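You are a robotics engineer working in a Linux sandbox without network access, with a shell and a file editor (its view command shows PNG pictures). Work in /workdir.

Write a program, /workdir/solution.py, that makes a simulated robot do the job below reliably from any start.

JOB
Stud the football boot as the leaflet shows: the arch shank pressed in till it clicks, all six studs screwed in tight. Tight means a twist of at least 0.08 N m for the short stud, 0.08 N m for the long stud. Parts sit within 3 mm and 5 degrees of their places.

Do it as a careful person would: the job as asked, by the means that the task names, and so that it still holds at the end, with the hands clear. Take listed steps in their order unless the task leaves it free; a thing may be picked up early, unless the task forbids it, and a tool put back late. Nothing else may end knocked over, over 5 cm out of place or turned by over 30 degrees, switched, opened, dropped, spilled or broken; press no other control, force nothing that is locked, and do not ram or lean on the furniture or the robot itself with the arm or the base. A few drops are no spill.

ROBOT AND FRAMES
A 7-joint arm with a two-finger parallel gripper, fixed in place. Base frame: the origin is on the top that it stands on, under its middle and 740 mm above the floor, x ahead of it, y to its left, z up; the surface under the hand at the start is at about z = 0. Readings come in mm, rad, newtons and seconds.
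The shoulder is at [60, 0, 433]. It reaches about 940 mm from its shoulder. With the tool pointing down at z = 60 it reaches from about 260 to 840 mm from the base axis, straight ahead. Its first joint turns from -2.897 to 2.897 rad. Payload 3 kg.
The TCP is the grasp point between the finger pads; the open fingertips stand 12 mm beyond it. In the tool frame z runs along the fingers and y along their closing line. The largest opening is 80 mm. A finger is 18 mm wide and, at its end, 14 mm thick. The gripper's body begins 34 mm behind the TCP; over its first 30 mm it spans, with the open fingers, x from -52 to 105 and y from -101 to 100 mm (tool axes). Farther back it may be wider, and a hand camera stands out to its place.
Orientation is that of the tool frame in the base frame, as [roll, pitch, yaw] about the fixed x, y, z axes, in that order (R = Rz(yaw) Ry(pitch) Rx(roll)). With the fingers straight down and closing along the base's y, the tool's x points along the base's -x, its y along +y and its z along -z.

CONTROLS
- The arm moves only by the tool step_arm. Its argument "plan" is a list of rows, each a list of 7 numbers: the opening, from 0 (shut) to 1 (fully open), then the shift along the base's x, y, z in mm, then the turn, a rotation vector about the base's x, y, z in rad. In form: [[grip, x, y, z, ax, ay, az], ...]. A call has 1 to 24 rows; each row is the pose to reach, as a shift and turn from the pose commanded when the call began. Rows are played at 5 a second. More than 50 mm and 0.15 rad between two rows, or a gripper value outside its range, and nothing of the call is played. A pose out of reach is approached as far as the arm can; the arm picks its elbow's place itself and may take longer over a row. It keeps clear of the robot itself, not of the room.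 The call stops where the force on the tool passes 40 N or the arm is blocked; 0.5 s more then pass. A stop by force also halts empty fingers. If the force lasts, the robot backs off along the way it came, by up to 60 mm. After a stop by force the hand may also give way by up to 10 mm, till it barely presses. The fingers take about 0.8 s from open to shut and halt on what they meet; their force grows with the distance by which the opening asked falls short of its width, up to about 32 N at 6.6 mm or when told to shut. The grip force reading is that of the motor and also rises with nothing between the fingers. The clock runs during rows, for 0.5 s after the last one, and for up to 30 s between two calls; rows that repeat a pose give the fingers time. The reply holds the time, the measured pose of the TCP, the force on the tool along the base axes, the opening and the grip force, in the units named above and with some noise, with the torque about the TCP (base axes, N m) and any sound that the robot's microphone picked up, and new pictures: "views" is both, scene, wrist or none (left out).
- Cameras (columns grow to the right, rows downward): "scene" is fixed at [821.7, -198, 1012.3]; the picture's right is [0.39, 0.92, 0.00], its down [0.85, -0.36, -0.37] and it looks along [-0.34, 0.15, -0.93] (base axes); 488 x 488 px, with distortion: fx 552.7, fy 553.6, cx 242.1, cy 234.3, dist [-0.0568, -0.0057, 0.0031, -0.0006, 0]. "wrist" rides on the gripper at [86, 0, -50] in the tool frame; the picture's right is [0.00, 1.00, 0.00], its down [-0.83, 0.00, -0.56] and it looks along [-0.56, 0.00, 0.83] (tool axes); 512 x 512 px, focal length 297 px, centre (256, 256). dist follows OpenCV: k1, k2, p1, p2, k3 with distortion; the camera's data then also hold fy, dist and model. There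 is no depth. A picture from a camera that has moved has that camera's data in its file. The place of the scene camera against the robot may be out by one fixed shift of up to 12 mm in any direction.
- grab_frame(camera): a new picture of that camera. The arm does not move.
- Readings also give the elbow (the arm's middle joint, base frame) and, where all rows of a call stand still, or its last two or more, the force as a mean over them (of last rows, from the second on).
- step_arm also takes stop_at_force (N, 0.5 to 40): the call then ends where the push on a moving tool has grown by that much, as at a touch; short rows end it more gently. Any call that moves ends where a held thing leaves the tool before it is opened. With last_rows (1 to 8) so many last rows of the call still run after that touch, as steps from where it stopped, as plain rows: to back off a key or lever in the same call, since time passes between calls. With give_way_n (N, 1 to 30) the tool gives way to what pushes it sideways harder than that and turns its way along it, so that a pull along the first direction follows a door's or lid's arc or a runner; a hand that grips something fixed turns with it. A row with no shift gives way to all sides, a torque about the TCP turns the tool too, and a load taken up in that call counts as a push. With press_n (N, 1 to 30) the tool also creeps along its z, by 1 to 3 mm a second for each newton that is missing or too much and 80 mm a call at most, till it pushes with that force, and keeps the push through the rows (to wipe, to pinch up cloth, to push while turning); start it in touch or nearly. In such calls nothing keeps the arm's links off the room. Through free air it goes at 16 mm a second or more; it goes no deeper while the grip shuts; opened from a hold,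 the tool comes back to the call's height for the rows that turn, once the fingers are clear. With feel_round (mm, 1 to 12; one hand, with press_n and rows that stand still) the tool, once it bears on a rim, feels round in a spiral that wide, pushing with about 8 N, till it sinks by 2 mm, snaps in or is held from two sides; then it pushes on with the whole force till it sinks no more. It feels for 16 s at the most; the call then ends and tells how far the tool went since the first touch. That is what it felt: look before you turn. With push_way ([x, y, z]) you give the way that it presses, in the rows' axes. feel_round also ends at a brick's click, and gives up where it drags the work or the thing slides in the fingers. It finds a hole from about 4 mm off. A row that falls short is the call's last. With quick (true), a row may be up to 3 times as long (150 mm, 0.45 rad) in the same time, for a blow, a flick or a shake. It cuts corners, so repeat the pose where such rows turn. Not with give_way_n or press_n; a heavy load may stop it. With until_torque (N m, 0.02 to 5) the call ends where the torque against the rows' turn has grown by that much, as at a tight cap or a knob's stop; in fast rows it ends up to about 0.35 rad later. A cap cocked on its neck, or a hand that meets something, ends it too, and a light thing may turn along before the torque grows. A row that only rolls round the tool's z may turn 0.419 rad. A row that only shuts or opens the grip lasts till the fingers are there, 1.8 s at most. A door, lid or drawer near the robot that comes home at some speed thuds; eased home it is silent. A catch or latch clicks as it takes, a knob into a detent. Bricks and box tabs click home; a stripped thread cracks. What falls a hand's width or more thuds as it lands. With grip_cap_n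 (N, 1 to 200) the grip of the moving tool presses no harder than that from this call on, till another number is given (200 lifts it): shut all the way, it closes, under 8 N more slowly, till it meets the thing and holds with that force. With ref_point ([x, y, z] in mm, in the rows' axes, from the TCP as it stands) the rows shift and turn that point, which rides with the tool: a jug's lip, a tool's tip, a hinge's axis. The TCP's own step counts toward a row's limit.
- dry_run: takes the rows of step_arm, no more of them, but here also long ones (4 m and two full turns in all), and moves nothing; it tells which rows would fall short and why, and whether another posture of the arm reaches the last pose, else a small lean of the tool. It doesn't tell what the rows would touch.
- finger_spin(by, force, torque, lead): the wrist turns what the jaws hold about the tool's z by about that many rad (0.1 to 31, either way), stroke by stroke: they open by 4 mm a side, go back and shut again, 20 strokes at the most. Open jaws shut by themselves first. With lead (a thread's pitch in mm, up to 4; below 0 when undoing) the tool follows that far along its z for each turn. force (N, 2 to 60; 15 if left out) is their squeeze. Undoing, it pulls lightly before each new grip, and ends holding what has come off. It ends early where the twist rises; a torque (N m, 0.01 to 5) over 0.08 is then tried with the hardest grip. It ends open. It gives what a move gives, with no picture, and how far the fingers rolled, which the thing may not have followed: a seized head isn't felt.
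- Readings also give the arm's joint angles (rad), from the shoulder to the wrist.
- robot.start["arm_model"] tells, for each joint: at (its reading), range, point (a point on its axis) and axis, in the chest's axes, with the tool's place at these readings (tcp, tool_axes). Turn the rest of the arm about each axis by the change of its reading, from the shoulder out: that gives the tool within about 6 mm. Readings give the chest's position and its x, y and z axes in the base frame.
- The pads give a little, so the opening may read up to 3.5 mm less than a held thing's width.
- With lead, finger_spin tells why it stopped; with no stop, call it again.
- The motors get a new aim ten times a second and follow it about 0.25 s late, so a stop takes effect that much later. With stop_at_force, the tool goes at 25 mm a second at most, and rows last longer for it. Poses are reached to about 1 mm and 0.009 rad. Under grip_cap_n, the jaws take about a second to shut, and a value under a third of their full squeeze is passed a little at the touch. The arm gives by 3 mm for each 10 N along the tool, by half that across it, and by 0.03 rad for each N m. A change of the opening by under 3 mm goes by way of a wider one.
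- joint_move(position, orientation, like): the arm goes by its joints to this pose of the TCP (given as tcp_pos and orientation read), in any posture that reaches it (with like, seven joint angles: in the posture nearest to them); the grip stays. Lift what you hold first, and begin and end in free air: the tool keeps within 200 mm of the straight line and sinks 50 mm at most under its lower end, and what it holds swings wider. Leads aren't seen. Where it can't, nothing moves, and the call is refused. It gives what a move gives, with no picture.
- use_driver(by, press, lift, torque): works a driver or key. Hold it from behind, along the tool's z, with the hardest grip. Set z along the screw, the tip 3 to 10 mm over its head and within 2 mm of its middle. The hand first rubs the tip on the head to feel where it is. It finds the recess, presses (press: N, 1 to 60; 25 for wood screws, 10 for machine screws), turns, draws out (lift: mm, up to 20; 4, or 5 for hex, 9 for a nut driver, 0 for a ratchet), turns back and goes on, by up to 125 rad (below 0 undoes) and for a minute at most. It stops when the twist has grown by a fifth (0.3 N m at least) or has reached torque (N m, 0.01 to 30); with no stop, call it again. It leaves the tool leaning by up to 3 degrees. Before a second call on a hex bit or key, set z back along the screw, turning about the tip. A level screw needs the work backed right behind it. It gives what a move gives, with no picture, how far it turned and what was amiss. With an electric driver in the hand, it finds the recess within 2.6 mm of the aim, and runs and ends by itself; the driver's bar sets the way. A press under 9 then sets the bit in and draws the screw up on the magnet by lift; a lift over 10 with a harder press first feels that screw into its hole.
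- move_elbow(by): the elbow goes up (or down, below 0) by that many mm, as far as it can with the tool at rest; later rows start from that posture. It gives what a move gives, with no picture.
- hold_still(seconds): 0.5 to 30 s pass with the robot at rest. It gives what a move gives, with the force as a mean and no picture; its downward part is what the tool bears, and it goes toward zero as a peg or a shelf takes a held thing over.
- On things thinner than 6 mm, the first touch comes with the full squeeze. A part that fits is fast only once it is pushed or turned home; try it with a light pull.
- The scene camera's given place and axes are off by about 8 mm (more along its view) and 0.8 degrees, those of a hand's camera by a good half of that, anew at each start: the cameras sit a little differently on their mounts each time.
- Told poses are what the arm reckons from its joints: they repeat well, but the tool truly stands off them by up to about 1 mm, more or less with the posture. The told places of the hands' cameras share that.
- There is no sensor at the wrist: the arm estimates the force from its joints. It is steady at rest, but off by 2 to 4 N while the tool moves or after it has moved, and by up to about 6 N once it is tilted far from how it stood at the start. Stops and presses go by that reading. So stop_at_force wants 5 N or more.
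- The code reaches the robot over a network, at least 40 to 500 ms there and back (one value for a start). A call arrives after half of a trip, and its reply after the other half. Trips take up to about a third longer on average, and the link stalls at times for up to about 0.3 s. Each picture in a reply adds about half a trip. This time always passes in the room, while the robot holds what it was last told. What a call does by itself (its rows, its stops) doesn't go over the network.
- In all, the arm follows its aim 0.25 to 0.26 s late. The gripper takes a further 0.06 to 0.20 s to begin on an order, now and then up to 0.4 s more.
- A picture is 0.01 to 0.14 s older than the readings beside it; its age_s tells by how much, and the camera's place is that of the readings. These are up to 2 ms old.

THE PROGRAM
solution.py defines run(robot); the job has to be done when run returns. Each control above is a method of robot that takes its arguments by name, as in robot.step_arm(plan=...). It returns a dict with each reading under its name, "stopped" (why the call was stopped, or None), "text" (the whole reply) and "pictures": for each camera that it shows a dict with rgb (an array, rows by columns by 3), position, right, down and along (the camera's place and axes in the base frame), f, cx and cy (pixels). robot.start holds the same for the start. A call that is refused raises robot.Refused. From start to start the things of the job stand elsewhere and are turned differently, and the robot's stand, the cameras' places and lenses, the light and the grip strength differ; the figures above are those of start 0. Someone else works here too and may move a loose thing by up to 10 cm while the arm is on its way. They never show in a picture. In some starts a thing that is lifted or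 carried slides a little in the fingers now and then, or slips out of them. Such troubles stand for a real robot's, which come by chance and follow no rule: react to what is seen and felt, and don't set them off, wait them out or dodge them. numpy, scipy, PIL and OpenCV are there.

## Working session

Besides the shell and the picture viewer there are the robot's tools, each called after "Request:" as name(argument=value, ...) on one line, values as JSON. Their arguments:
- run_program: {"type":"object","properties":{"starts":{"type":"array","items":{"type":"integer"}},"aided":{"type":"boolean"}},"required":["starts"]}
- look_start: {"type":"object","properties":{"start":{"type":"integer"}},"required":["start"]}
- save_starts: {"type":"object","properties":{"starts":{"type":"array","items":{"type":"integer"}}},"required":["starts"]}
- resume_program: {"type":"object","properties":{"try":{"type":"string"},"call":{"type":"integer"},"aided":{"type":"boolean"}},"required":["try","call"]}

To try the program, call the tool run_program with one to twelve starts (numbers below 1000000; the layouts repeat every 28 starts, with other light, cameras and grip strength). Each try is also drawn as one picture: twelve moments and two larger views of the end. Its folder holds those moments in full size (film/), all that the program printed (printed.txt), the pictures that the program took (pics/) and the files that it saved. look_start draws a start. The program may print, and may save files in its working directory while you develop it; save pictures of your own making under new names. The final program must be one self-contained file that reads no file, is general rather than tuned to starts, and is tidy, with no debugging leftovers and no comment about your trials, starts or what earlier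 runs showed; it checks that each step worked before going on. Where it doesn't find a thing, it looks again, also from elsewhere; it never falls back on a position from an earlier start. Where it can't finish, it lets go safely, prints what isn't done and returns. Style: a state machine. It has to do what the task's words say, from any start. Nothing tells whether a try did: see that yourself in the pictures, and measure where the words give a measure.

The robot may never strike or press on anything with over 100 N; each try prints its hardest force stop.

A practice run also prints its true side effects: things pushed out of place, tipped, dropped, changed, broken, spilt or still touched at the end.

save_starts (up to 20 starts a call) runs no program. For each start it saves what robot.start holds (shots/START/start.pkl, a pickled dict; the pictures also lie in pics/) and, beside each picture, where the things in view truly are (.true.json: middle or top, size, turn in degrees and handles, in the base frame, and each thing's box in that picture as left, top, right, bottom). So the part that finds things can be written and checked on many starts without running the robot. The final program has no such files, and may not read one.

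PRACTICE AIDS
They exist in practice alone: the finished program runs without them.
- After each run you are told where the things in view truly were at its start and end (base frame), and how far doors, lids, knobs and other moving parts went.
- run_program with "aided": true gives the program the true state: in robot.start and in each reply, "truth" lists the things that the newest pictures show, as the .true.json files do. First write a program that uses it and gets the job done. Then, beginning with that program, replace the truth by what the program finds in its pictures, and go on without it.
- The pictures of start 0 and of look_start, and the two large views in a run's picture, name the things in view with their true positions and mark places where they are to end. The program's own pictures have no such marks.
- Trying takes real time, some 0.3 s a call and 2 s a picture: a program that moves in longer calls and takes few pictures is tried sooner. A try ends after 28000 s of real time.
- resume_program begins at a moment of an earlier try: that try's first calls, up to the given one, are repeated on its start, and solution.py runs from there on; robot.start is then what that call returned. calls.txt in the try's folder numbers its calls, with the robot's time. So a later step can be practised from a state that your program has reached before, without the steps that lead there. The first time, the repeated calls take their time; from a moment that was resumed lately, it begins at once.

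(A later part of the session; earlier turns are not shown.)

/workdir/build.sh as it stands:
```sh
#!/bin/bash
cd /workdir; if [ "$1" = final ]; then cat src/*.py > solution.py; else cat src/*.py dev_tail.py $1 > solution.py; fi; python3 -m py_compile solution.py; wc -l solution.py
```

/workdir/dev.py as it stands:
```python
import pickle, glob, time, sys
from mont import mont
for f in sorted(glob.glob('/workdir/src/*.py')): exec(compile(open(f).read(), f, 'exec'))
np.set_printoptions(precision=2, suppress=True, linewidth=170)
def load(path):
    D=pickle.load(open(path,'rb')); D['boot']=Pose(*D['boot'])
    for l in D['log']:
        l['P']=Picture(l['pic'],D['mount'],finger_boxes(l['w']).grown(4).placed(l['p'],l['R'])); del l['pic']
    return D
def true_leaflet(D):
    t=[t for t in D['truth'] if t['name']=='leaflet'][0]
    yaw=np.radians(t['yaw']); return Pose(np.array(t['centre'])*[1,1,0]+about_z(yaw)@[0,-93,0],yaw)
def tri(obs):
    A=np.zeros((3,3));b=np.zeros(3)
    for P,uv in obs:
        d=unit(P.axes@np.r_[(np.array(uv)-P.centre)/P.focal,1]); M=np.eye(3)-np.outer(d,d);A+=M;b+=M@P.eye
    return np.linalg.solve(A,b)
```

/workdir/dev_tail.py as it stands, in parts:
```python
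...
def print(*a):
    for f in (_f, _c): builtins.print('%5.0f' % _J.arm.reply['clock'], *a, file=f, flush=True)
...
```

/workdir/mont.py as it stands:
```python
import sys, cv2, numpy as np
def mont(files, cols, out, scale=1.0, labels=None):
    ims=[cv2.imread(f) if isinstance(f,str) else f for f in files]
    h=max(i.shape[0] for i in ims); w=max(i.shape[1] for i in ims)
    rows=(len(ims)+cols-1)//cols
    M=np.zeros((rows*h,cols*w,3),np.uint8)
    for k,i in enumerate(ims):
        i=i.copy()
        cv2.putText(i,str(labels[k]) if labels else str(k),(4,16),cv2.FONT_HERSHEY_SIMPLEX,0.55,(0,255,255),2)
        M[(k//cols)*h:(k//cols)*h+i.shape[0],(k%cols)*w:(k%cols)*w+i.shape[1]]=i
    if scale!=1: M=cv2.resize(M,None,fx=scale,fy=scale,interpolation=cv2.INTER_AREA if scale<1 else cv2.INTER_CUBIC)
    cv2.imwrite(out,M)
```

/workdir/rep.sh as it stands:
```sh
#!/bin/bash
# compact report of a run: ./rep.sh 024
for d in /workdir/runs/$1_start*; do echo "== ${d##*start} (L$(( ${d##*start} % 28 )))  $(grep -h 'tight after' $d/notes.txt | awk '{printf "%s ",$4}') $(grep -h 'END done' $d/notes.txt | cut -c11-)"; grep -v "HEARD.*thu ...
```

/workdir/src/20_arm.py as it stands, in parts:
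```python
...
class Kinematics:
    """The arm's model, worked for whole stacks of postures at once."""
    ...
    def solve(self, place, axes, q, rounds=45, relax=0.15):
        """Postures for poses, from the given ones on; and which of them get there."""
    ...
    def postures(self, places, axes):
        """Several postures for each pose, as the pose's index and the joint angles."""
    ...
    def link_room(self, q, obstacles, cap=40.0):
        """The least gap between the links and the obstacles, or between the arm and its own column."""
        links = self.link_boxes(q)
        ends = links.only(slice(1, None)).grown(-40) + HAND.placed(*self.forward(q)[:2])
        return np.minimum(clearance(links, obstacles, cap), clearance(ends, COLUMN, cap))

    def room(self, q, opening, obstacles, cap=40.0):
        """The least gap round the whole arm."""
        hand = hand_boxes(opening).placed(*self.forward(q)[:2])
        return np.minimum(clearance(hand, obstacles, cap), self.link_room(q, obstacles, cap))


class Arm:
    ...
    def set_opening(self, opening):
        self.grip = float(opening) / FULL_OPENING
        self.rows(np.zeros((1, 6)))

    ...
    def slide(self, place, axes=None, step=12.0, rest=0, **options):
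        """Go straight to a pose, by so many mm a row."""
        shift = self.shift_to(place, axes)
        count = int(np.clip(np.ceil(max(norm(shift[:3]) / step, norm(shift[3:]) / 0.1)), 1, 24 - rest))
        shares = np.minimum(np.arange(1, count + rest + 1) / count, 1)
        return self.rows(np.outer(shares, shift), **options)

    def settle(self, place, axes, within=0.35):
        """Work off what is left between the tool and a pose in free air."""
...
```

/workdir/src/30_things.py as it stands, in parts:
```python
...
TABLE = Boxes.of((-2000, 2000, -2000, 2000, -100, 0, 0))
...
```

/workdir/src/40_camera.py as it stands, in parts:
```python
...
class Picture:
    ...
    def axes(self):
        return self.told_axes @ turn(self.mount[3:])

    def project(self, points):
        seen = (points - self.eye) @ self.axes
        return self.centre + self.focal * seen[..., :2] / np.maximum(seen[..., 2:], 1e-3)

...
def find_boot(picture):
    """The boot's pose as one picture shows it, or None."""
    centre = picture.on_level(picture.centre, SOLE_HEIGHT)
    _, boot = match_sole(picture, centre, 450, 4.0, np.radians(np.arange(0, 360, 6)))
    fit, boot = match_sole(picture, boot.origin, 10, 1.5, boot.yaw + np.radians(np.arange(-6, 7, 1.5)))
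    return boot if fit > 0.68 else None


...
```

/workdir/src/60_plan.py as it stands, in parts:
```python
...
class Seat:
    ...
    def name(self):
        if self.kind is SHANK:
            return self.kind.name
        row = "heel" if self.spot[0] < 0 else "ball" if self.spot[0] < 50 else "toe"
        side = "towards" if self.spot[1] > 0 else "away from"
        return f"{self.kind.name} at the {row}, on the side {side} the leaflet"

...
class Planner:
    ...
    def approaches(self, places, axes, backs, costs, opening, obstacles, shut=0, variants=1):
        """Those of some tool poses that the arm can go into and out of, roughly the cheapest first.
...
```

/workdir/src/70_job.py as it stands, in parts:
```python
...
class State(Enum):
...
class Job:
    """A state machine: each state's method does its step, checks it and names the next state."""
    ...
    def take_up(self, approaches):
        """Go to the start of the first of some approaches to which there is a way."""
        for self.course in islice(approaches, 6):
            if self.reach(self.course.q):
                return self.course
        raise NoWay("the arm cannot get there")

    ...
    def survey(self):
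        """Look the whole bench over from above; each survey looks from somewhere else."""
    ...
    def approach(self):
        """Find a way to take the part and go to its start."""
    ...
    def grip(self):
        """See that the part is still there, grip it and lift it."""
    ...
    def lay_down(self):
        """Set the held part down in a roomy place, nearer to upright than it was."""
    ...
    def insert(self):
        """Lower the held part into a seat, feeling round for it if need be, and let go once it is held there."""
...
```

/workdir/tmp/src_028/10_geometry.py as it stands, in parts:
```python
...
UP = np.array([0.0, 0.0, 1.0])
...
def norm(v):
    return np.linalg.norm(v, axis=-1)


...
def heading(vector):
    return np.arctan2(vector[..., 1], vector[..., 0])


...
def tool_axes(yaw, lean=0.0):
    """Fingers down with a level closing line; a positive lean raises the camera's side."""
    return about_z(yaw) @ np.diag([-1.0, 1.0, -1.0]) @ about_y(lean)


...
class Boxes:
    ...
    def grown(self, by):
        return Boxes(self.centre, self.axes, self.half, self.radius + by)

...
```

Request:
run_program(starts=[212,213,214,215,216,217,218,219,220,221,222,223])

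```text
start 212: the program ran to its end; ended at 1994 s after 723 calls; force stops 0; side effects: none; picture: runs/031_start212/film.png
truly, at the start (base frame, mm): short stud middle [296.0, 419.0, 10.0], turned 165.0 degrees; short stud middle [292.0, 550.0, 10.0], turned -134.0 degrees; short stud middle [187.0, 558.0, 10.0], turned 41.0 degrees; short stud middle [255.0, 634.0, 9.0], turned 112.0 degrees; long stud middle [253.0, 400.0, 11.0], turned 0.0 degrees; long stud middle [243.0, 293.0, 11.0], turned 7.0 degrees
truly, at the end (base frame, mm): arch shank middle [161.0, 424.0, 130.0], turned 45.0 degrees; short stud middle [217.0, 442.0, 131.0], turned 173.0 degrees; short stud middle [249.0, 477.0, 131.0], turned -24.0 degrees; short stud middle [217.0, 508.0, 131.0], turned 25.0 degrees; short stud middle [180.0, 479.0, 131.0], turned -77.0 degrees; long stud middle [110.0, 402.0, 133.0], turned 79.0 degrees; long stud middle [140.0, 372.0, 133.0], turned 32.0 degrees; leaflet middle [29.0, 639.0, 133.0], turned 48.0 degrees; short oak holder middle [-25.0, 293.0, 7.0], turned 45.0 degrees

start 213: the program ran to its end; ended at 1745 s after 628 calls; force stops 1, the hardest at 40 N; side effects: none; picture: runs/031_start213/film.png
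truly, at the start (base frame, mm): arch shank middle [387.0, 279.0, 6.0], turned 127.0 degrees; short stud middle [622.0, 306.0, 10.0], turned 75.0 degrees; short stud middle [449.0, 82.0, 10.0], turned -173.0 degrees; short stud middle [697.0, 53.0, 10.0], turned -105.0 degrees; short stud middle [674.0, 250.0, 10.0], turned -162.0 degrees; long stud middle [377.0, 92.0, 11.0], turned 42.0 degrees; long stud middle [201.0, 335.0, 11.0], turned 57.0 degrees
truly, at the end (base frame, mm): arch shank middle [413.0, 186.0, 130.0], turned -180.0 degrees; short stud middle [513.0, 206.0, 131.0], turned 79.0 degrees; short stud middle [466.0, 212.0, 131.0], turned -172.0 degrees; short stud middle [513.0, 161.0, 131.0], turned -90.0 degrees; short stud middle [466.0, 159.0, 131.0], turned -178.0 degrees; long stud middle [362.0, 164.0, 133.0], turned 130.0 degrees; long stud middle [362.0, 206.0, 133.0], turned 22.0 degrees; leaflet middle [508.0, 451.0, 133.0], turned -1.0 degrees; short oak holder middle [190.0, 225.0, 7.0], turned 0.0 degrees; long oak holder middle [710.0, 185.0, 7.0], turned 0.0 degrees

start 214: the program ran to its end; ended at 2089 s after 710 calls; force stops 0; side effects: none; picture: runs/031_start214/film.png
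truly, at the start (base frame, mm): arch shank middle [305.0, 115.0, 6.0], turned 119.0 degrees; short stud middle [649.0, 214.0, 10.0], turned -141.0 degrees; short stud middle [609.0, 357.0, 10.0], turned -14.0 degrees; short stud middle [552.0, 362.0, 10.0], turned -173.0 degrees; short stud middle [729.0, 153.0, 10.0], turned -74.0 degrees; long stud middle [397.0, 340.0, 11.0], turned -75.0 degrees; long stud middle [536.0, 203.0, 11.0], turned -73.0 degrees
truly, at the end (base frame, mm): arch shank middle [463.0, 286.0, 130.0], turned -180.0 degrees; short stud middle [516.0, 312.0, 131.0], turned -131.0 degrees; short stud middle [563.0, 261.0, 131.0], turned -24.0 degrees; short stud middle [563.0, 306.0, 131.0], turned 135.0 degrees; short stud middle [516.0, 259.0, 131.0], turned -56.0 degrees; long stud middle [412.0, 306.0, 133.0], turned -131.0 degrees; long stud middle [412.0, 264.0, 133.0], turned -89.0 degrees; leaflet middle [443.0, 569.0, 133.0], turned 5.0 degrees; short oak holder middle [240.0, 325.0, 7.0], turned 0.0 degrees; long oak holder middle [760.0, 285.0, 7.0], turned 0.0 degrees

start 215: the program ran to its end; ended at 1766 s after 583 calls; force stops 0; side effects: none; picture: runs/031_start215/film.png
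truly, at the start (base frame, mm): arch shank middle [553.0, -98.0, 6.0], turned -156.0 degrees; short stud middle [731.0, 94.0, 10.0], turned 167.0 degrees; short stud middle [772.0, -39.0, 10.0], turned -63.0 degrees; short stud middle [820.0, -82.0, 10.0], turned -130.0 degrees; short stud middle [564.0, 138.0, 10.0], turned 14.0 degrees; long stud middle [202.0, 175.0, 11.0], turned 107.0 degrees; long stud middle [303.0, 3.0, 11.0], turned 22.0 degrees
truly, at the end (base frame, mm): arch shank middle [463.0, 36.0, 130.0], turned 1.0 degrees; short stud middle [563.0, 56.0, 131.0], turned 160.0 degrees; short stud middle [516.0, 9.0, 131.0], turned -59.0 degrees; short stud middle [563.0, 11.0, 131.0], turned -124.0 degrees; short stud middle [516.0, 62.0, 131.0], turned -20.0 degrees; long stud middle [412.0, 56.0, 133.0], turned 79.0 degrees; long stud middle [412.0, 14.0, 133.0], turned 27.0 degrees; leaflet middle [545.0, 315.0, 133.0], turned -4.0 degrees; short oak holder middle [240.0, 75.0, 7.0], turned 0.0 degrees; long oak holder middle [760.0, 35.0, 7.0], turned 0.0 degrees

start 216: the program ran to its end; ended at 2112 s after 818 calls; force stops 1, the hardest at 40 N; side effects: none; picture: runs/031_start216/film.png
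truly, at the start (base frame, mm): arch shank middle [273.0, -408.0, 6.0], turned 98.0 degrees; short stud middle [322.0, -379.0, 10.0], turned -62.0 degrees; short stud middle [181.0, -393.0, 10.0], turned 134.0 degrees; short stud middle [263.0, -137.0, 10.0], turned 6.0 degrees; short stud middle [135.0, -343.0, 10.0], turned -121.0 degrees; long stud middle [413.0, -352.0, 11.0], turned 68.0 degrees; long stud middle [557.0, -181.0, 11.0], turned -6.0 degrees; leaflet middle [229.0, -555.0, 133.0], turned -180.0 degrees; long oak holder middle [-10.0, -285.0, 7.0], turned 180.0 degrees
truly, at the end (base frame, mm): arch shank middle [287.0, -286.0, 130.0], turned 0.0 degrees; short stud middle [187.0, -261.0, 131.0], turned 72.0 degrees; short stud middle [234.0, -312.0, 131.0], turned 154.0 degrees; short stud middle [234.0, -259.0, 131.0], turned -142.0 degrees; short stud middle [187.0, -306.0, 131.0], turned -70.0 degrees; long stud middle [338.0, -264.0, 133.0], turned 179.0 degrees; long stud middle [338.0, -306.0, 133.0], turned -30.0 degrees; leaflet middle [229.0, -555.0, 133.0], turned -180.0 degrees; short oak holder middle [510.0, -325.0, 7.0], turned 180.0 degrees; long oak holder middle [-10.0, -285.0, 7.0], turned 180.0 degrees

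start 217: the program ran to its end; ended at 1782 s after 582 calls; force stops 0; side effects: none; picture: runs/031_start217/film.png
truly, at the start (base frame, mm): arch shank middle [367.0, 134.0, 6.0], turned 121.0 degrees; short stud middle [551.0, 128.0, 10.0], turned 96.0 degrees; short stud middle [665.0, 117.0, 10.0], turned -153.0 degrees; short stud middle [866.0, 242.0, 10.0], turned -171.0 degrees; short stud middle [656.0, 202.0, 10.0], turned -122.0 degrees; long stud middle [267.0, 381.0, 11.0], turned 170.0 degrees; long stud middle [290.0, 315.0, 11.0], turned -30.0 degrees; short oak holder middle [190.0, 325.0, 7.0], turned 0.0 degrees; leaflet middle [505.0, 549.0, 133.0], turned 3.0 degrees
truly, at the end (base frame, mm): arch shank middle [413.0, 286.0, 130.0], turned 180.0 degrees; short stud middle [466.0, 259.0, 131.0], turned 125.0 degrees; short stud middle [513.0, 261.0, 131.0], turned -126.0 degrees; short stud middle [466.0, 312.0, 131.0], turned 75.0 degrees; short stud middle [513.0, 306.0, 131.0], turned -108.0 degrees; long stud middle [362.0, 306.0, 133.0], turned 151.0 degrees; long stud middle [362.0, 264.0, 133.0], turned -27.0 degrees; leaflet middle [505.0, 549.0, 133.0], turned 3.0 degrees; short oak holder middle [190.0, 325.0, 7.0], turned 0.0 degrees; long oak holder middle [710.0, 285.0, 7.0], turned 0.0 degrees

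start 218: the program ran to its end; ended at 1859 s after 607 calls; force stops 0; side effects: none; picture: runs/031_start218/film.png
truly, at the start (base frame, mm): arch shank middle [352.0, 358.0, 6.0], turned -47.0 degrees; short stud middle [386.0, 131.0, 10.0], turned 32.0 degrees; short stud middle [808.0, 220.0, 10.0], turned -73.0 degrees; short stud middle [377.0, 422.0, 10.0], turned -88.0 degrees; short stud middle [763.0, 344.0, 10.0], turned 146.0 degrees; long stud middle [106.0, 369.0, 11.0], turned 171.0 degrees; long stud middle [216.0, 389.0, 11.0], turned 144.0 degrees; leaflet middle [429.0, 553.0, 133.0], turned -2.0 degrees; long oak holder middle [710.0, 285.0, 7.0], turned 0.0 degrees; short oak holder middle [190.0, 325.0, 7.0], turned 0.0 degrees
truly, at the end (base frame, mm): arch shank middle [413.0, 286.0, 130.0], turned 0.0 degrees; short stud middle [466.0, 259.0, 131.0], turned 116.0 degrees; short stud middle [513.0, 306.0, 131.0], turned -51.0 degrees; short stud middle [513.0, 261.0, 131.0], turned -116.0 degrees; short stud middle [466.0, 312.0, 131.0], turned 151.0 degrees; long stud middle [362.0, 264.0, 133.0], turned 124.0 degrees; long stud middle [362.0, 306.0, 133.0], turned 89.0 degrees; leaflet middle [429.0, 553.0, 133.0], turned -2.0 degrees; short oak holder middle [190.0, 325.0, 7.0], turned 0.0 degrees; long oak holder middle [710.0, 285.0, 7.0], turned 0.0 degrees

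start 219: the program ran to its end; ended at 1984 s after 646 calls; force stops 0; side effects: none; picture: runs/031_start219/film.png
truly, at the start (base frame, mm): arch shank middle [309.0, -170.0, 6.0], turned 114.0 degrees; short stud middle [313.0, -435.0, 10.0], turned 65.0 degrees; short stud middle [528.0, -324.0, 10.0], turned 39.0 degrees; short stud middle [438.0, -466.0, 10.0], turned 15.0 degrees; long stud middle [227.0, -201.0, 11.0], turned -153.0 degrees; long stud middle [318.0, -204.0, 11.0], turned -29.0 degrees
truly, at the end (base frame, mm): arch shank middle [353.0, -302.0, 130.0], turned 135.0 degrees; short stud middle [406.0, -390.0, 131.0], turned 126.0 degrees; short stud middle [371.0, -358.0, 131.0], turned -170.0 degrees; short stud middle [438.0, -358.0, 131.0], turned 1.0 degrees; short stud middle [409.0, -321.0, 131.0], turned 30.0 degrees; long stud middle [331.0, -252.0, 133.0], turned -132.0 degrees; long stud middle [301.0, -281.0, 133.0], turned -38.0 degrees; leaflet middle [539.0, -122.0, 133.0], turned -43.0 degrees; short oak holder middle [223.0, -117.0, 7.0], turned -45.0 degrees; long oak holder middle [562.0, -512.0, 7.0], turned -45.0 degrees

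start 220: the program ran to its end; ended at 1844 s after 680 calls; force stops 0; side effects: none; picture: runs/031_start220/film.png
truly, at the start (base frame, mm): arch shank middle [222.0, 306.0, 6.0], turned -109.0 degrees; short stud middle [693.0, 309.0, 10.0], turned 151.0 degrees; short stud middle [356.0, 391.0, 10.0], turned -46.0 degrees; short stud middle [438.0, 654.0, 10.0], turned -61.0 degrees; short stud middle [597.0, 414.0, 10.0], turned -102.0 degrees; long stud middle [397.0, 186.0, 11.0], turned -40.0 degrees; long stud middle [332.0, 176.0, 9.0], turned -36.0 degrees; short oak holder middle [284.0, 126.0, 7.0], turned 54.0 degrees
truly, at the end (base frame, mm): arch shank middle [373.0, 282.0, 130.0], turned -135.0 degrees; short stud middle [429.0, 367.0, 131.0], turned 166.0 degrees; short stud middle [429.0, 300.0, 131.0], turned -92.0 degrees; short stud middle [461.0, 335.0, 131.0], turned 113.0 degrees; short stud middle [392.0, 338.0, 131.0], turned -83.0 degrees; long stud middle [352.0, 230.0, 133.0], turned 21.0 degrees; long stud middle [322.0, 260.0, 133.0], turned -30.0 degrees; leaflet middle [203.0, 515.0, 133.0], turned 42.0 degrees; short oak holder middle [284.0, 126.0, 7.0], turned 54.0 degrees; long oak holder middle [583.0, 491.0, 7.0], turned 45.0 degrees

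start 221: the program ran to its end; ended at 2005 s after 691 calls; force stops 0; side effects: none; picture: runs/031_start221/film.png
truly, at the start (base frame, mm): arch shank middle [262.0, 224.0, 6.0], turned -36.0 degrees; short stud middle [517.0, 479.0, 10.0], turned -57.0 degrees; short stud middle [441.0, 717.0, 10.0], turned 18.0 degrees; short stud middle [272.0, 378.0, 10.0], turned -7.0 degrees; short stud middle [298.0, 621.0, 10.0], turned 148.0 degrees; long stud middle [173.0, 259.0, 11.0], turned -109.0 degrees; long stud middle [154.0, 305.0, 11.0], turned 147.0 degrees; leaflet middle [-1.0, 462.0, 133.0], turned 47.0 degrees; short oak holder middle [11.0, 258.0, 7.0], turned 45.0 degrees
truly, at the end (base frame, mm): arch shank middle [196.0, 388.0, 130.0], turned 45.0 degrees; short stud middle [253.0, 407.0, 131.0], turned -42.0 degrees; short stud middle [215.0, 444.0, 131.0], turned 39.0 degrees; short stud middle [284.0, 441.0, 131.0], turned -20.0 degrees; short stud middle [253.0, 473.0, 131.0], turned 141.0 degrees; long stud middle [175.0, 337.0, 133.0], turned -135.0 degrees; long stud middle [146.0, 366.0, 133.0], turned 96.0 degrees; leaflet middle [-1.0, 462.0, 133.0], turned 47.0 degrees; short oak holder middle [11.0, 258.0, 7.0], turned 45.0 degrees; long oak holder middle [407.0, 597.0, 7.0], turned 45.0 degrees

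start 222: the program ran to its end; ended at 1812 s after 589 calls; force stops 0; side effects: none; picture: runs/031_start222/film.png
truly, at the start (base frame, mm): arch shank middle [574.0, -107.0, 6.0], turned -92.0 degrees; short stud middle [647.0, -22.0, 10.0], turned -90.0 degrees; short stud middle [624.0, 89.0, 10.0], turned 65.0 degrees; short stud middle [719.0, -78.0, 10.0], turned 28.0 degrees; short stud middle [607.0, -161.0, 10.0], turned 48.0 degrees; long stud middle [276.0, -126.0, 11.0], turned -14.0 degrees; long stud middle [325.0, 78.0, 11.0], turned -111.0 degrees; leaflet middle [436.0, 295.0, 133.0], turned 5.0 degrees; short oak holder middle [240.0, 75.0, 7.0], turned 0.0 degrees
truly, at the end (base frame, mm): arch shank middle [463.0, 36.0, 130.0], turned 0.0 degrees; short stud middle [516.0, 9.0, 131.0], turned -82.0 degrees; short stud middle [563.0, 56.0, 131.0], turned 66.0 degrees; short stud middle [563.0, 11.0, 131.0], turned 28.0 degrees; short stud middle [516.0, 62.0, 131.0], turned 78.0 degrees; long stud middle [412.0, 14.0, 133.0], turned -71.0 degrees; long stud middle [412.0, 56.0, 133.0], turned -115.0 degrees; leaflet middle [436.0, 295.0, 133.0], turned 5.0 degrees; short oak holder middle [240.0, 75.0, 7.0], turned 0.0 degrees; long oak holder middle [760.0, 35.0, 7.0], turned 0.0 degrees

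start 223: the program ran to its end; ended at 1980 s after 657 calls; force stops 1, the hardest at 40 N; side effects: none; picture: runs/031_start223/film.png
truly, at the start (base frame, mm): arch shank middle [525.0, 125.0, 6.0], turned 43.0 degrees; short stud middle [593.0, 356.0, 10.0], turned 131.0 degrees; short stud middle [538.0, 331.0, 10.0], turned -124.0 degrees; short stud middle [717.0, 311.0, 10.0], turned -161.0 degrees; long stud middle [305.0, 151.0, 11.0], turned 8.0 degrees; long stud middle [221.0, 343.0, 11.0], turned -51.0 degrees; short oak holder middle [240.0, 275.0, 7.0], turned 0.0 degrees
truly, at the end (base frame, mm): arch shank middle [463.0, 236.0, 130.0], turned 0.0 degrees; short stud middle [516.0, 209.0, 131.0], turned 98.0 degrees; short stud middle [563.0, 256.0, 131.0], turned -88.0 degrees; short stud middle [563.0, 211.0, 131.0], turned -123.0 degrees; short stud middle [516.0, 262.0, 131.0], turned -164.0 degrees; long stud middle [412.0, 214.0, 133.0], turned 18.0 degrees; long stud middle [412.0, 256.0, 133.0], turned -84.0 degrees; leaflet middle [364.0, 522.0, 133.0], turned 1.0 degrees; short oak holder middle [240.0, 275.0, 7.0], turned 0.0 degrees; long oak holder middle [760.0, 235.0, 7.0], turned 0.0 degrees
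```

```bash
cd /workdir; ./rep.sh 031 14; grep -c REFUSED runs/031_start*/detail.txt | tr '\n' ' '
```

```text
== 212 (L16)  37.3 37.5 37.2 37.3 37.7 38.1  done 7 troubles 0 surveys 3 calls 723 real 1412 cpu 81 mem 349
  175   laid [  80.  -220.  -119.1] t90
  238   FELT [32.2 28.2 13.3]  it sank and bears again, or is held from t
  444 PUSH
  737 ABSENT short stud [ 156.    -2.5 -117.4] t0 12 T none
  798   FELT [ 25.3 -27.4  13.6]  it sank and bears again, or is held from t
 1081   laid [  80.  -220.  -118.4] t42
== 213 (L17)  37.2 37.2 37.9 37.3 37.4 38.5  done 7 troubles 1 surveys 2 calls 628 real 1242 cpu 55 mem 320
   79 GRIP: the arch shank is not where it was
   90 ABSENT arch shank [ -52.9   94.  -123.1] t0 511 T none
  899 STOP 337 ['slide', 'touch', 'insert', 'run']  row 13: F passed its limit at 40 N  [ 73.2 -23.4  15.3] [0.3 0.4 0.  2.4 0.  0.3 0.1]
== 214 (L18)  37.6 37.5 38.3 37.4 37.1 38.0  done 7 troubles 2 surveys 4 calls 710 real 1405 cpu 80 mem 366
  432 STOP 162 ['run_leg', 'travel', 'reach', 'take_up'] the held thing left the tool [  46.3 -217.8  -75.2] [ 0.2  1.  -0.   1.6 -0.   1.4 -0.1]
  436 LAY_DOWN: the arm was stopped: the held thing left the tool
 1256 PUSH
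 1703 STOP 564 ['run_leg', 'travel', 'reach', 'take_up'] the held thing left the tool [-52.8 -35.9  42.6] [ 0.1  0.3  0.5  2.5  0.1  0.4 -2. ]
 1705 INSERT: the arm was stopped: the held thing left the tool
== 215 (L19)  37.7 37.5 37.3 37.3 38.1 37.4  done 7 troubles 0 surveys 1 calls 583 real 1225 cpu 51 mem 283
  110   FELT [-21.8   0.5  15.6]  it sank and bears again, or is held from t
 1421 ABSENT long stud [ 291.   -32.5 -115.6] t0 2 T none
== 216 (L20)  37.3 38.0 42.9 37.4 39.8 37.4  done 7 troubles 2 surveys 3 calls 816 real 1475 cpu 94 mem 360
  450   laid [-280.  -220.  -116.5] t42
  478 STOP 219 ['run_leg', 'travel', 'reach', 'take_up'] the held thing left the tool [-152.2  -33.3   32.7] [ 0.2  0.4 -0.6  2.6  0.6  0.2  0.8]
  480 INSERT: the arm was stopped: the held thing left the tool
  761 STOP 324 ['slide', 'touch', 'insert', 'run']  row 10: F passed its limit at 40 N  [ 25.7 -25.8  19.5] [ 0.5  0.5 -1.1  2.8  1.4  0.4  1.8]
  772   FELT [ 26.3 -25.1  16.9]  it sank and bears again, or is held from t
 1098   FELT [ 72.5 -22.5  15.7]  it sank and bears again, or is held from t
 1640 STOP 588 ['run_leg', 'travel', 'reach', 'take_up'] the held thing left the tool [-159.8   66.4   27. ] [-0.7  0.4 -0.1  2.3 -0.1  0.4 -0.7]
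 1641 INSERT: the arm was stopped: the held thing left the tool
 1735   laid [-240.  -180.  -116.4] t110
 1785   laid [-280.  -220.  -116.5] t42
== 217 (L21)  37.2 37.5 38.0 37.3 37.7 37.1  done 7 troubles 0 surveys 1 calls 582 real 1254 cpu 50 mem 284
== 218 (L22)  39.1 37.4 37.3 41.1 42.4 39.9  done 7 troubles 0 surveys 1 calls 607 real 1269 cpu 53 mem 293
== 219 (L23)  37.4 38.0 37.7 38.0 37.9 37.2  done 7 troubles 0 surveys 2 calls 644 real 1359 cpu 60 mem 335
  922 ABSENT short stud [  39.  -120.2 -116.1] t0 11 T none
 1270   laid [   0.  -220.  -117.3] t100
== 220 (L24)  37.2 37.4 37.4 37.3 37.2 41.9  done 7 troubles 0 surveys 2 calls 680 real 1276 cpu 63 mem 342
  108   laid [ -40.  -220.  -120.7] t0
  179 ABSENT short stud [ 282.   217.2 -116.2] t0 14 T none
 1189   laid [ -40.  -220.  -117.9] t90
== 221 (L25)  43.8 37.3 37.4 39.1 37.2 37.4  done 7 troubles 0 surveys 2 calls 691 real 1462 cpu 167 mem 351
   58 ABSENT arch shank [  92.4  158.7 -115.6] t0 4 T none
  114   FELT [-28.3   0.1  13.2]  it sank and bears again, or is held from t
 1229   laid [  80.  -220.  -115.7] t0
 1578 ABSENT long stud [-133.5  -76.  -115.6] t0 5 T none
 1587 ABSENT long stud [-282.    86.  -115.6] t0 1 T none
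 1668   laid [  80.  -220.  -117.3] t90
== 222 (L26)  37.5 37.4 37.3 37.7 37.7 37.1  done 7 troubles 0 surveys 1 calls 589 real 1225 cpu 48 mem 292
 1521   FELT [-77.7 -21.7  15.2]  it sank and bears again, or is held from t
== 223 (L27)  41.1 37.6 38.5 37.6 37.7 41.9  done 7 troubles 0 surveys 2 calls 657 real 1352 cpu 66 mem 319
  129   FELT [-31.5   0.3  16.2]  it sank and bears again, or is held from t
  193 PUSH
 1321 STOP 423 ['slide', 'touch', 'insert', 'run']  row 9: F passed its limit at 40 N  [-78.2  19.7  18.7] [ 0.9  0.3 -0.2  2.6  0.3  0.2  0.2]
runs/031_start212/detail.txt:0 runs/031_start213/detail.txt:0 runs/031_start214/detail.txt:0 runs/031_start215/detail.txt:0 runs/031_start216/detail.txt:2 runs/031_start217/detail.txt:0 runs/031_start218/detail.txt:0 runs/031_start219/detail.txt:2 runs/031_start220/detail.txt:0 runs/031_start221/detail.txt:0 runs/031_start222/detail.txt:0 runs/031_start223/detail.txt:0 
```

```bash
cd /workdir && grep -h "passed its limit" runs/0[12]*_start*/notes.txt runs/03*_start*/notes.txt | sed 's/.*STOP [0-9]* //' | sed 's/row [0-9]*//' | cut -c1-85 | sed 's/ N .*/ N/' | sort | uniq -c | sort -rn | head -20; grep -c "  in \[" runs/02[3-8]_start*/notes.txt runs/031*/notes.txt | awk -F: '{s+=$2} END{print s" insertions"}'; grep -l "passed its limit" runs/02[3-8]_start*/notes.txt runs/031*/notes.txt | tr '\n' ' '; for s in 213 216 223; do grep -B3 -A4 "passed its limit" runs/031_start$s/detail.txt | cut -c1-150; done
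```

```text
     33 ['slide', 'settle', 'touch', 'insert'] stopped in : the force on the tool passed its 
      8 ['slide', 'touch', 'insert', 'run']  : F passed its limit at 40 N
      7 ['slide', 'touch', 'insert', 'run'] stopped in : the force on the tool passed its lim
      5 ['slide', 'screw', 'run', 'run'] stopped in : the force on the tool passed its limit 
      4 ['travel', 'reach', 'take_up', 'lay_down'] the force on the tool passed its limit at 
      4 ['travel', 'reach', 'look', 'look_closely'] the force on the tool passed its limit at
      3 ['slide', 'ease_off', 'recover', 'run'] stopped in : the force on the tool passed its
      2 ['travel', 'reach', 'take_up', 'go_over_seat'] F passed its limit at 47 N
      2 ['slide', 'touch', 'is_home', 'press']  : F passed its limit at 40 N
      1 ['travel', 'reach', 'take_up', 'go_over_seat'] F passed its limit at 56 N
      1 ['travel', 'reach', 'take_up', 'go_over_seat'] F passed its limit at 51 N
      1 ['travel', 'reach', 'take_up', 'go_over_seat'] F passed its limit at 50 N
      1 ['travel', 'reach', 'take_up', 'go_over_seat'] F passed its limit at 40 N
      1 ['travel', 'reach', 'look', 'look_closely'] F passed its limit at 54 N
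      1 ['travel', 'reach', 'finish', 'run'] F passed its limit at 40 N
      1 ['spin', 'turn_in', 'screw', 'run']  : F passed its limit at 40 N
      1 ['slide', 'touch', 'insert', '_drop_insert']  : F passed its limit at 40 N
      1 ['slide', 'spin', 'turn_in', 'screw']  : F passed its limit at 40 N
      1 ['play', 'insert', 'run', 'run']  : F passed its limit at 40 N
      1 ['_insert', 'run', 'run', '<module>'] stopped in : the force on the tool passed its l
385 insertions
runs/024_start155/notes.txt runs/024_start156/notes.txt runs/024_start160/notes.txt runs/024_start162/notes.txt runs/024_start164/notes.txt runs/025_start170/notes.txt runs/025_start171/notes.txt runs/025_start178/notes.txt runs/026_start1012/notes.txt runs/028_start211/notes.txt runs/031_start213/notes.txt runs/031_start216/notes.txt runs/031_start223/notes.txt   883   pick lean 0 up 0 [ 0. -0.  6.] 34.0 
  888    refit [ 1.41 -0.25] 168
  895    gripped 16.6 INSERT
  899 STOP 337 ['slide', 'touch', 'insert', 'run']  row 13: F passed its limit at 40 N  [ 73.2 -23.4  15.3] [0.3 0.4 0.  2.4 0.  0.3 0.1]
  902    touch [ 73.23 -23.37  15.33] [0.2, 0.6, 3.2] True 16.6
  905    play 0.8 [ 73.3 -23.6  15. ]
  908   in [ 73.15 -24.2 ] clicked True
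  984    spin 19 0.115 (19.007, False) [ 73.9 -22.7  18.8] [ 0.05  0.41  0.25  2.42 -0.29  0.35 -1.02]
  746    gripped 16.8 INSERT
  749    REFUSED joint_move it found no way there; nothing moved [ 0.53  0.2  -0.85  2.72  2.38 -0.14 -1.56] [ 0.91 -0.16 -1.39  2.68  2.82 -0.51 -2.2
  754    REFUSED joint_move it found no way there; nothing moved [ 0.77 -0.02 -1.33  2.77  2.18 -0.24 -0.78] [ 0.77  0.11 -1.4   2.84  1.57  0.03  0.6
  761 STOP 324 ['slide', 'touch', 'insert', 'run']  row 10: F passed its limit at 40 N  [ 25.7 -25.8  19.5] [ 0.5  0.5 -1.1  2.8  1.4  0.4  1.8]
  764    touch [ 25.73 -25.83  19.46] [1.2, 0.5, -0.1] True 16.8
  767    play 4.6 [ 26.2 -25.3  19.2]
  772   FELT [ 26.3 -25.1  16.9]  it sank and bears again, or is held from t
  775    play 0.1 [ 26.3 -25.2  16.8]
 1297   pick lean 0 up 0 [ 0. -0.  6.] 34.0 
 1304    refit [-0.25  0.41] 75
 1311    gripped 16.8 INSERT
 1321 STOP 423 ['slide', 'touch', 'insert', 'run']  row 9: F passed its limit at 40 N  [-78.2  19.7  18.7] [ 0.9  0.3 -0.2  2.6  0.3  0.2  0.2]
 1323    touch [-78.19  19.7   18.73] [2.0, 0.6, 0.9] True 16.8
 1327    play 0.9 [-77.7  19.3  18.9]
 1330   in [-78.5   20.95] clicked True
 1356    spin 2.1 0.115 (2.094, False) [-78.5  20.1  22.6] [ 0.17  0.34  0.37  2.57 -0.48  0.28 -2.65]
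```

```bash
cd /workdir && grep "passed its limit" runs/02[4-7]_start*/notes.txt | grep -v "'insert'" | cut -c6-230
```

```text
024_start155/notes.txt:  897   FELT [ 26.1 -22.7  15.9]  the force on the tool passed its limit at 
024_start156/notes.txt:  598 STOP 249 ['travel', 'reach', 'take_up', 'go_over_seat'] F passed its limit at 40 N  [20.8 13.5 12.6] [ 2.4  0.8 -1.   2.3  1.1  0.8  1.9]
024_start156/notes.txt:  600 SCREW: the arm was stopped: the force on the tool passed its limit at 40 N (the readings are from after the stop); the commanded pose is now the measured one
024_start156/notes.txt:  603 STOP 252 ['travel', 'reach', 'take_up', 'go_over_seat'] F passed its limit at 47 N  [12.9 -8.9 18.1] [ 2.3  0.7 -0.9  2.3  0.9  0.8  1.5]
024_start156/notes.txt:  605 SCREW: the arm was stopped: the force on the tool passed its limit at 47 N (the readings are from after the stop); the commanded pose is now the measured one
024_start156/notes.txt: 1672 STOP 557 ['travel', 'reach', 'take_up', 'go_over_seat'] F passed its limit at 51 N  [ 66.5 -38.2  12. ] [ 2.4  1.2 -1.2  2.2  1.4  1.1  2. ]
024_start156/notes.txt: 1674 SCREW: the arm was stopped: the force on the tool passed its limit at 51 N (the readings are from after the stop); the commanded pose is now the measured one
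024_start156/notes.txt: 1677 STOP 560 ['travel', 'reach', 'take_up', 'go_over_seat'] F passed its limit at 50 N  [  34.3 -107.3  -23.1] [ 2.2  1.  -1.   2.2  1.1  1.   1.4]
024_start156/notes.txt: 1679 SCREW: the arm was stopped: the force on the tool passed its limit at 50 N (the readings are from after the stop); the commanded pose is now the measured one
024_start156/notes.txt: 1679 STOP 561 ['travel', 'reach', 'finish', 'run'] F passed its limit at 40 N  [  3.6 -45.2 -12.8] [ 2.1  0.8 -0.9  2.3  1.   1.   1.4]
024_start156/notes.txt: 1681 FINISH: the arm was stopped: the force on the tool passed its limit at 40 N (the readings are from after the stop); the commanded pose is now the measured one
024_start160/notes.txt:  157 STOP 89 ['slide', 'touch', 'is_home', 'press']  row 12: F passed its limit at 40 N  [-27.5   1.2  20.6] [-1.3  0.2  0.3  2.8 -0.4  0.2 -2.2]
024_start164/notes.txt:  469 STOP 181 ['travel', 'reach', 'take_up', 'go_over_seat'] F passed its limit at 56 N  [-26.9  -6.2  18.7] [ 2.1  1.2 -1.3  2.4  1.4  1.4  1.6]
024_start164/notes.txt:  471 SCREW: the arm was stopped: the force on the tool passed its limit at 56 N (the readings are from after the stop); the commanded pose is now the measured one
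024_start164/notes.txt:  474 STOP 184 ['travel', 'reach', 'take_up', 'go_over_seat'] F passed its limit at 47 N  [-54.7 -21.1  22.6] [ 2.   1.  -1.2  2.4  1.1  1.3  1.2]
024_start164/notes.txt:  476 SCREW: the arm was stopped: the force on the tool passed its limit at 47 N (the readings are from after the stop); the commanded pose is now the measured one
024_start164/notes.txt: 1630 STOP 530 ['travel', 'reach', 'look', 'look_closely'] F passed its limit at 54 N  [-104.4  -21.4   18.9] [ 1.9  0.5 -1.   2.7  1.   0.6  1.1]
024_start164/notes.txt: 1632 INSPECT: the arm was stopped: the force on the tool passed its limit at 54 N (the readings are from after the stop); the commanded pose is now the measured one
024_start164/notes.txt: 1830 STOP 583 ['slide', 'spin', 'turn_in', 'screw']  row 24: F passed its limit at 40 N  [-83.3 -24.   12.2] [ 2.   0.6 -1.   2.7  1.3  0.5  2.1]
025_start171/notes.txt:  121 STOP 81 ['slide', 'touch', 'is_home', 'press']  row 13: F passed its limit at 40 N  [-27.1   1.   20.1] [-0.5  0.2  0.3  2.8 -0.6  0.1 -1.9]
025_start178/notes.txt:  337 STOP 121 ['spin', 'turn_in', 'screw', 'run']  row 7: F passed its limit at 40 N  [25.7 27.2 12.3] [-1.1  0.5 -0.3  2.3  0.3  0.4 -0.9]
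```

```bash
cd /workdir && grep -h "found arch shank" runs/*/notes.txt | grep -o "t[0-9]* [0-9]* Terr.*t[0-9]*$" | awk '{print $1, $NF}' | sort | uniq -c; grep -l "found arch shank.* t1[0-9][0-9]$" runs/*/notes.txt; grep -c "HARD PRESS" runs/*/notes.txt | grep -v ":0"; python3 - <<'E'
import json,glob
f=sorted(glob.glob('/workdir/shots/*/**/*.true.json',recursive=True))
for p in f:
    d=json.load(open(p)); d=d if isinstance(d,list) else d.get('things',d)
    t=[t for t in d if 'shank' in t['name']]
    if t: print(p,t[0]); break
E
python3 - <<'E'
import sys; sys.path.insert(0,'/workdir')
from dev import *
D=pickle.load(open('/workdir/runs/031_start212/log.pkl','rb')); M=Kinematics(D['start'])
i,q=M.postures(np.array([[3000.,0,0]]),tool_axes(np.zeros(1))); print(i,q.shape)
print(M.solve(np.zeros((0,3)),np.zeros((0,3,3)),q,rounds=3)[0].shape, M.link_room(q,TABLE), M.room(q,80,TABLE))
E
```

```text
     69 t0 t0
/workdir/shots/0/pics/000_scene.true.json {'name': 'arch shank', 'centre': [313.0, -53.0, 6.0], 'size': [52.0, 17.0, 12.0], 'yaw': -146.0, 'tilt': 0, 'foot_top_z': [0.0, 12.0], 'box': [194, 174, 217, 193]}
[] (0, 7)
(0, 7) [] []
```

```bash
cd /workdir && cat > x_flip.py <<'E'


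# dev only: roll the shank over, then fit it
_plain = Job.run
def _run(J):
    J.find_boot(); J.survey(); A = J.arm
    for flip in range(3):
        st = State.CHOOSE
        while st is not State.APPROACH:
            try: st = getattr(J, st.name.lower())()
            except Trouble as t: print('trouble', t); st = State.CHOOSE
        P = J.part
        if flip == 0:
            J.approach(); J.grip(); J.pick.lay_lean = J.hold.upright_lean; J.lay_down(); continue
        half = 6 if abs(P.axes[2, 2]) > 0.7 else 8.5
        if flip == 1: way = heading(P.axes[:, 0]) + np.pi / 2; way += np.pi * (np.cos(way - heading(P.centre)) < 0)
        yaw = heading(P.axes[:, 0]) + np.pi / 2; yaw += np.pi * (np.cos(yaw - way) < 0)
        a0, a1 = tool_axes(yaw, -0.6), tool_axes(yaw, 0.8)
        c = P.centre * [1, 1, 0] + half * UP; off = np.array([0, 0, 13.0])
        A.set_opening(70)
        J.take_up(J.planner.approaches((c - a0 @ off)[None], a0[None], 45 * UP[None], np.zeros(1), 70, TABLE.grown(-3)))
        A.settle(c - a0 @ off, a0); A.set_opening(0); print('w', A.opening)
        A.slide(A.place + 40 * UP); c2 = c * [1, 1, 0] + (14.5 - half + 2.5) * UP
        A.slide(c2 - a1 @ off + 40 * UP, a1); A.settle(c2 - a1 @ off, a1); A.set_opening(70); A.slide(A.place + 60 * UP)
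    J.find_boot = lambda: State.CHOOSE
    J.scene.seats[1:] = []
    _plain(J)
Job.run = _run
E
./build.sh x_flip.py
```

```text
1807 solution.py
```

Request:
run_program(starts=[215,222], aided=true)

```text
start 215: the program ran to its end; ended at 122 s after 73 calls; force stops 0; side effects: none; picture: runs/032_start215/film.png
truly, at the start (base frame, mm): arch shank middle [553.0, -98.0, 6.0], turned -156.0 degrees; short stud middle [731.0, 94.0, 10.0], turned 167.0 degrees; short stud middle [772.0, -39.0, 10.0], turned -63.0 degrees; short stud middle [820.0, -82.0, 10.0], turned -130.0 degrees; short stud middle [564.0, 138.0, 10.0], turned 14.0 degrees; long stud middle [202.0, 175.0, 11.0], turned 107.0 degrees; long stud middle [303.0, 3.0, 11.0], turned 22.0 degrees
truly, at the end (base frame, mm): arch shank middle [489.0, -185.0, 6.0], turned -135.0 degrees; short stud middle [731.0, 94.0, 10.0], turned 167.0 degrees; short stud middle [772.0, -39.0, 10.0], turned -63.0 degrees; short stud middle [820.0, -82.0, 10.0], turned -130.0 degrees; short stud middle [564.0, 138.0, 10.0], turned 14.0 degrees; long stud middle [202.0, 175.0, 11.0], turned 107.0 degrees; long oak holder middle [760.0, 35.0, 7.0], turned 0.0 degrees; short oak holder middle [240.0, 75.0, 7.0], turned 0.0 degrees

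start 222: the program ran to its end; ended at 299 s after 163 calls; force stops 0; side effects: none; picture: runs/032_start222/film.png
truly, at the start (base frame, mm): arch shank middle [574.0, -107.0, 6.0], turned -92.0 degrees; short stud middle [647.0, -22.0, 10.0], turned -90.0 degrees; short stud middle [624.0, 89.0, 10.0], turned 65.0 degrees; short stud middle [719.0, -78.0, 10.0], turned 28.0 degrees; short stud middle [607.0, -161.0, 10.0], turned 48.0 degrees; long stud middle [276.0, -126.0, 11.0], turned -14.0 degrees; long stud middle [325.0, 78.0, 11.0], turned -111.0 degrees; leaflet middle [436.0, 295.0, 133.0], turned 5.0 degrees; short oak holder middle [240.0, 75.0, 7.0], turned 0.0 degrees
truly, at the end (base frame, mm): arch shank middle [463.0, 35.0, 130.0], turned 0.0 degrees; short stud middle [647.0, -22.0, 10.0], turned -90.0 degrees; short stud middle [624.0, 89.0, 10.0], turned 65.0 degrees; short stud middle [719.0, -78.0, 10.0], turned 28.0 degrees; short stud middle [607.0, -161.0, 10.0], turned 48.0 degrees; long stud middle [276.0, -126.0, 11.0], turned -14.0 degrees; long stud middle [325.0, 78.0, 11.0], turned -111.0 degrees; leaflet middle [436.0, 295.0, 133.0], turned 5.0 degrees; short oak holder middle [240.0, 75.0, 7.0], turned 0.0 degrees; long oak holder middle [760.0, 35.0, 7.0], turned 0.0 degrees
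```

```bash
cd /workdir && for s in 215 222; do echo == $s; cut -c1-220 runs/032_start$s/notes.txt | tail -22; done; grep "fit " runs/032_start222/detail.txt
```

```text
== 215
   50 survey 1 leaf [ 47.7 186.4] -3.7 s74,103:14 s330,-115:14 s282,-73:12 s240,59:11 l-291,141:6 a64,-129:4 l-189,-34:-1 l256,32:-1 l282,-31:-2
   68 found arch shank [  63.  -132.8 -122.3] t0 514 Terr [-0.6 -0.5  0. ] t0
   75   pick lean -28 up -28 [ 0. -0. 13.] 33.0 
   85   true hold error [ 1.7 -0.6 -1.4] tilt 0 vs 0 w 16.1
   95   laid [   0.  -220.  -120.8] t0
  111 found arch shank [  -0.3 -220.6 -122.3] t0 470 Terr [-1.3  0.2  0. ] t0
  121 STOP 73 ['slide', 'settle', '_run', 'run']  row 5: the arm was blocked (hand on something outside) [  -4.  -215.6  -98.3] [ 1.   1.4 -0.9  2.3  2.6  0.5 -1.1]
  122 CRASH Traceback (most recent call last):
  File "solution.py", line 1776, in run
    try: _J.run()
         ~~~~~~^^
  File "solution.py", line 1801, in _run
    A.settle(c - a0 @ off, a0); A.set_opening(0); print('w', A.opening)
    ~~~~~~~~^^^^^^^^^^^^^^^^^^
  File "solution.py", line 356, in settle
    raise Trouble(f"the arm was stopped: {self.reply['stopped']}")
<run_path>.Trouble: the arm was stopped: stopped in row 5: the arm was blocked (hand on something outside); the commanded pose is now the measured one

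  122 END done 0 troubles 0 surveys 1 calls 73 real 84 cpu 16 mem 291
== 222
   50 survey 1 leaf [-47.2 165.8] 5.0 l-216,-166:13 l-165,44:13 s133,53:12 s157,-56:12 s229,-112:12 s117,-196:12 a84,-142:6 l513,-274:5 l544,-307:4 l583,129:1 l564,138:1 l541,150:0 l-354,111:-0
   78 found arch shank [  83.8 -142.5 -122. ] t0 476 Terr [ 0.5 -0.2  0. ] t0
   85   pick lean 0 up 0 [ 0. -0. 11.] 33.0 
  101   true hold error [ 0.5 -0.1  1.8] tilt 0 vs 0 w 16.0
  113   laid [   0.  -220.  -120.5] t0
  128 found arch shank [  -0.3 -219.1 -122. ] t0 504 Terr [ 0.5 -0.5  0. ] t0
  146 w 50.9
  180 found arch shank [   1.8 -218.5 -119.5] t90 473 Terr [ 0.4 -0.1  0.5] t90
  200 w 50.9
  234 found arch shank [   3.7 -219.1 -122. ] t0 505 Terr [ 0.5 -0.5  0. ] t180
  238   pick lean 0 up 0 [ 0. -0. 11.] 33.0 
  256   true hold error [ 0.4 -0.7  2.2] tilt 180 vs 0 w 16.0
  272   in [-27.2    0.95] clicked False
  297   HARD PRESS False
  297   pressed, clicks 1
  299 END done 1 troubles 0 surveys 1 calls 163 real 185 cpu 20 mem 291
   68    fit arch shank 2 [  83.9 -142.4 -122. ] 0:488 90:287 Terr [ 0.4 -0.2  0. ] t0
   78    fit arch shank 3 [  83.8 -142.5 -122. ] 0:476 90:293 Terr [ 0.5 -0.2  0. ] t0
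   91    refit [ 0.   -0.09] 425
  120    fit arch shank 2 [  -0.3 -219.  -122. ] 0:521 90:333 Terr [ 0.5 -0.6  0. ] t0
  128    fit arch shank 3 [  -0.3 -219.1 -122. ] 0:504 90:323 Terr [ 0.5 -0.5  0. ] t0
  176    fit arch shank 2 [   1.9 -218.6 -119.5] 90:505 0:380 Terr [0.3 0.  0.5] t90
  180    fit arch shank 3 [   1.8 -218.5 -119.5] 90:473 0:357 Terr [ 0.4 -0.1  0.5] t90
  230    fit arch shank 2 [   3.7 -219.1 -122. ] 0:521 90:330 Terr [ 0.5 -0.5  0. ] t180
  234    fit arch shank 3 [   3.7 -219.1 -122. ] 0:505 90:313 Terr [ 0.5 -0.5  0. ] t180
  244    refit [-0.25  0.25] 446
```

```bash
cd /workdir && cat > t37.py <<'E'
from dev import *
D=load('runs/032_start222/log.pkl'); ims=[]
for l in D['log']:
    if l['name'] in('close','pre') and l['clock']>115:
        t=[t for t in l['truth'] if t['name']=='arch shank'][0]
        u,v=l['P'].project(np.array(t['centre'])); r=int(34*l['P'].focal/norm(l['P'].eye-t['centre']))
        im=cv2.getRectSubPix(l['P'].rgb,(2*r,2*r),(float(u),float(v))); im=cv2.resize(im,(300,300),interpolation=cv2.INTER_CUBIC)
        im=(255*np.clip(im/255,0,1)**0.6).astype(np.uint8); cv2.putText(im,'t%d'%t['tilt'],(5,20),0,0.6,(255,0,0),2); ims.append(im)
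while len(ims)%4: ims.append(ims[0]*0)
cv2.imwrite('tmp/flip.png',np.vstack([np.hstack(ims[i:i+4]) for i in range(0,len(ims),4)])[...,::-1])
E
python3 t37.py; tail -12 runs/032_start222/detail.txt | cut -c1-160
```

```text
  238   pick lean 0 up 0 [ 0. -0. 11.] 33.0 
  244    refit [-0.25  0.25] 446
  252    gripped 16.3 INSERT
  256   true hold error [ 0.4 -0.7  2.2] tilt 180 vs 0 w 16.0
  264    touch [-26.53   0.13  15.43] [1.5, 2.3, 0.9] True 16.0
  268    play 1.4 [-26.7   0.5  15.7]
  272   in [-27.2    0.95] clicked False
  282    touch [-26.13   1.13  20.43] [1.2, 1.0, 2.1] True 0.0
  295    touch [-26.33   0.63  19.63] [-5.8, 1.3, 28.1] False 0.0
  297   HARD PRESS False
  297   pressed, clicks 1
  299 END done 1 troubles 0 surveys 1 calls 163 real 185 cpu 20 mem 291
```

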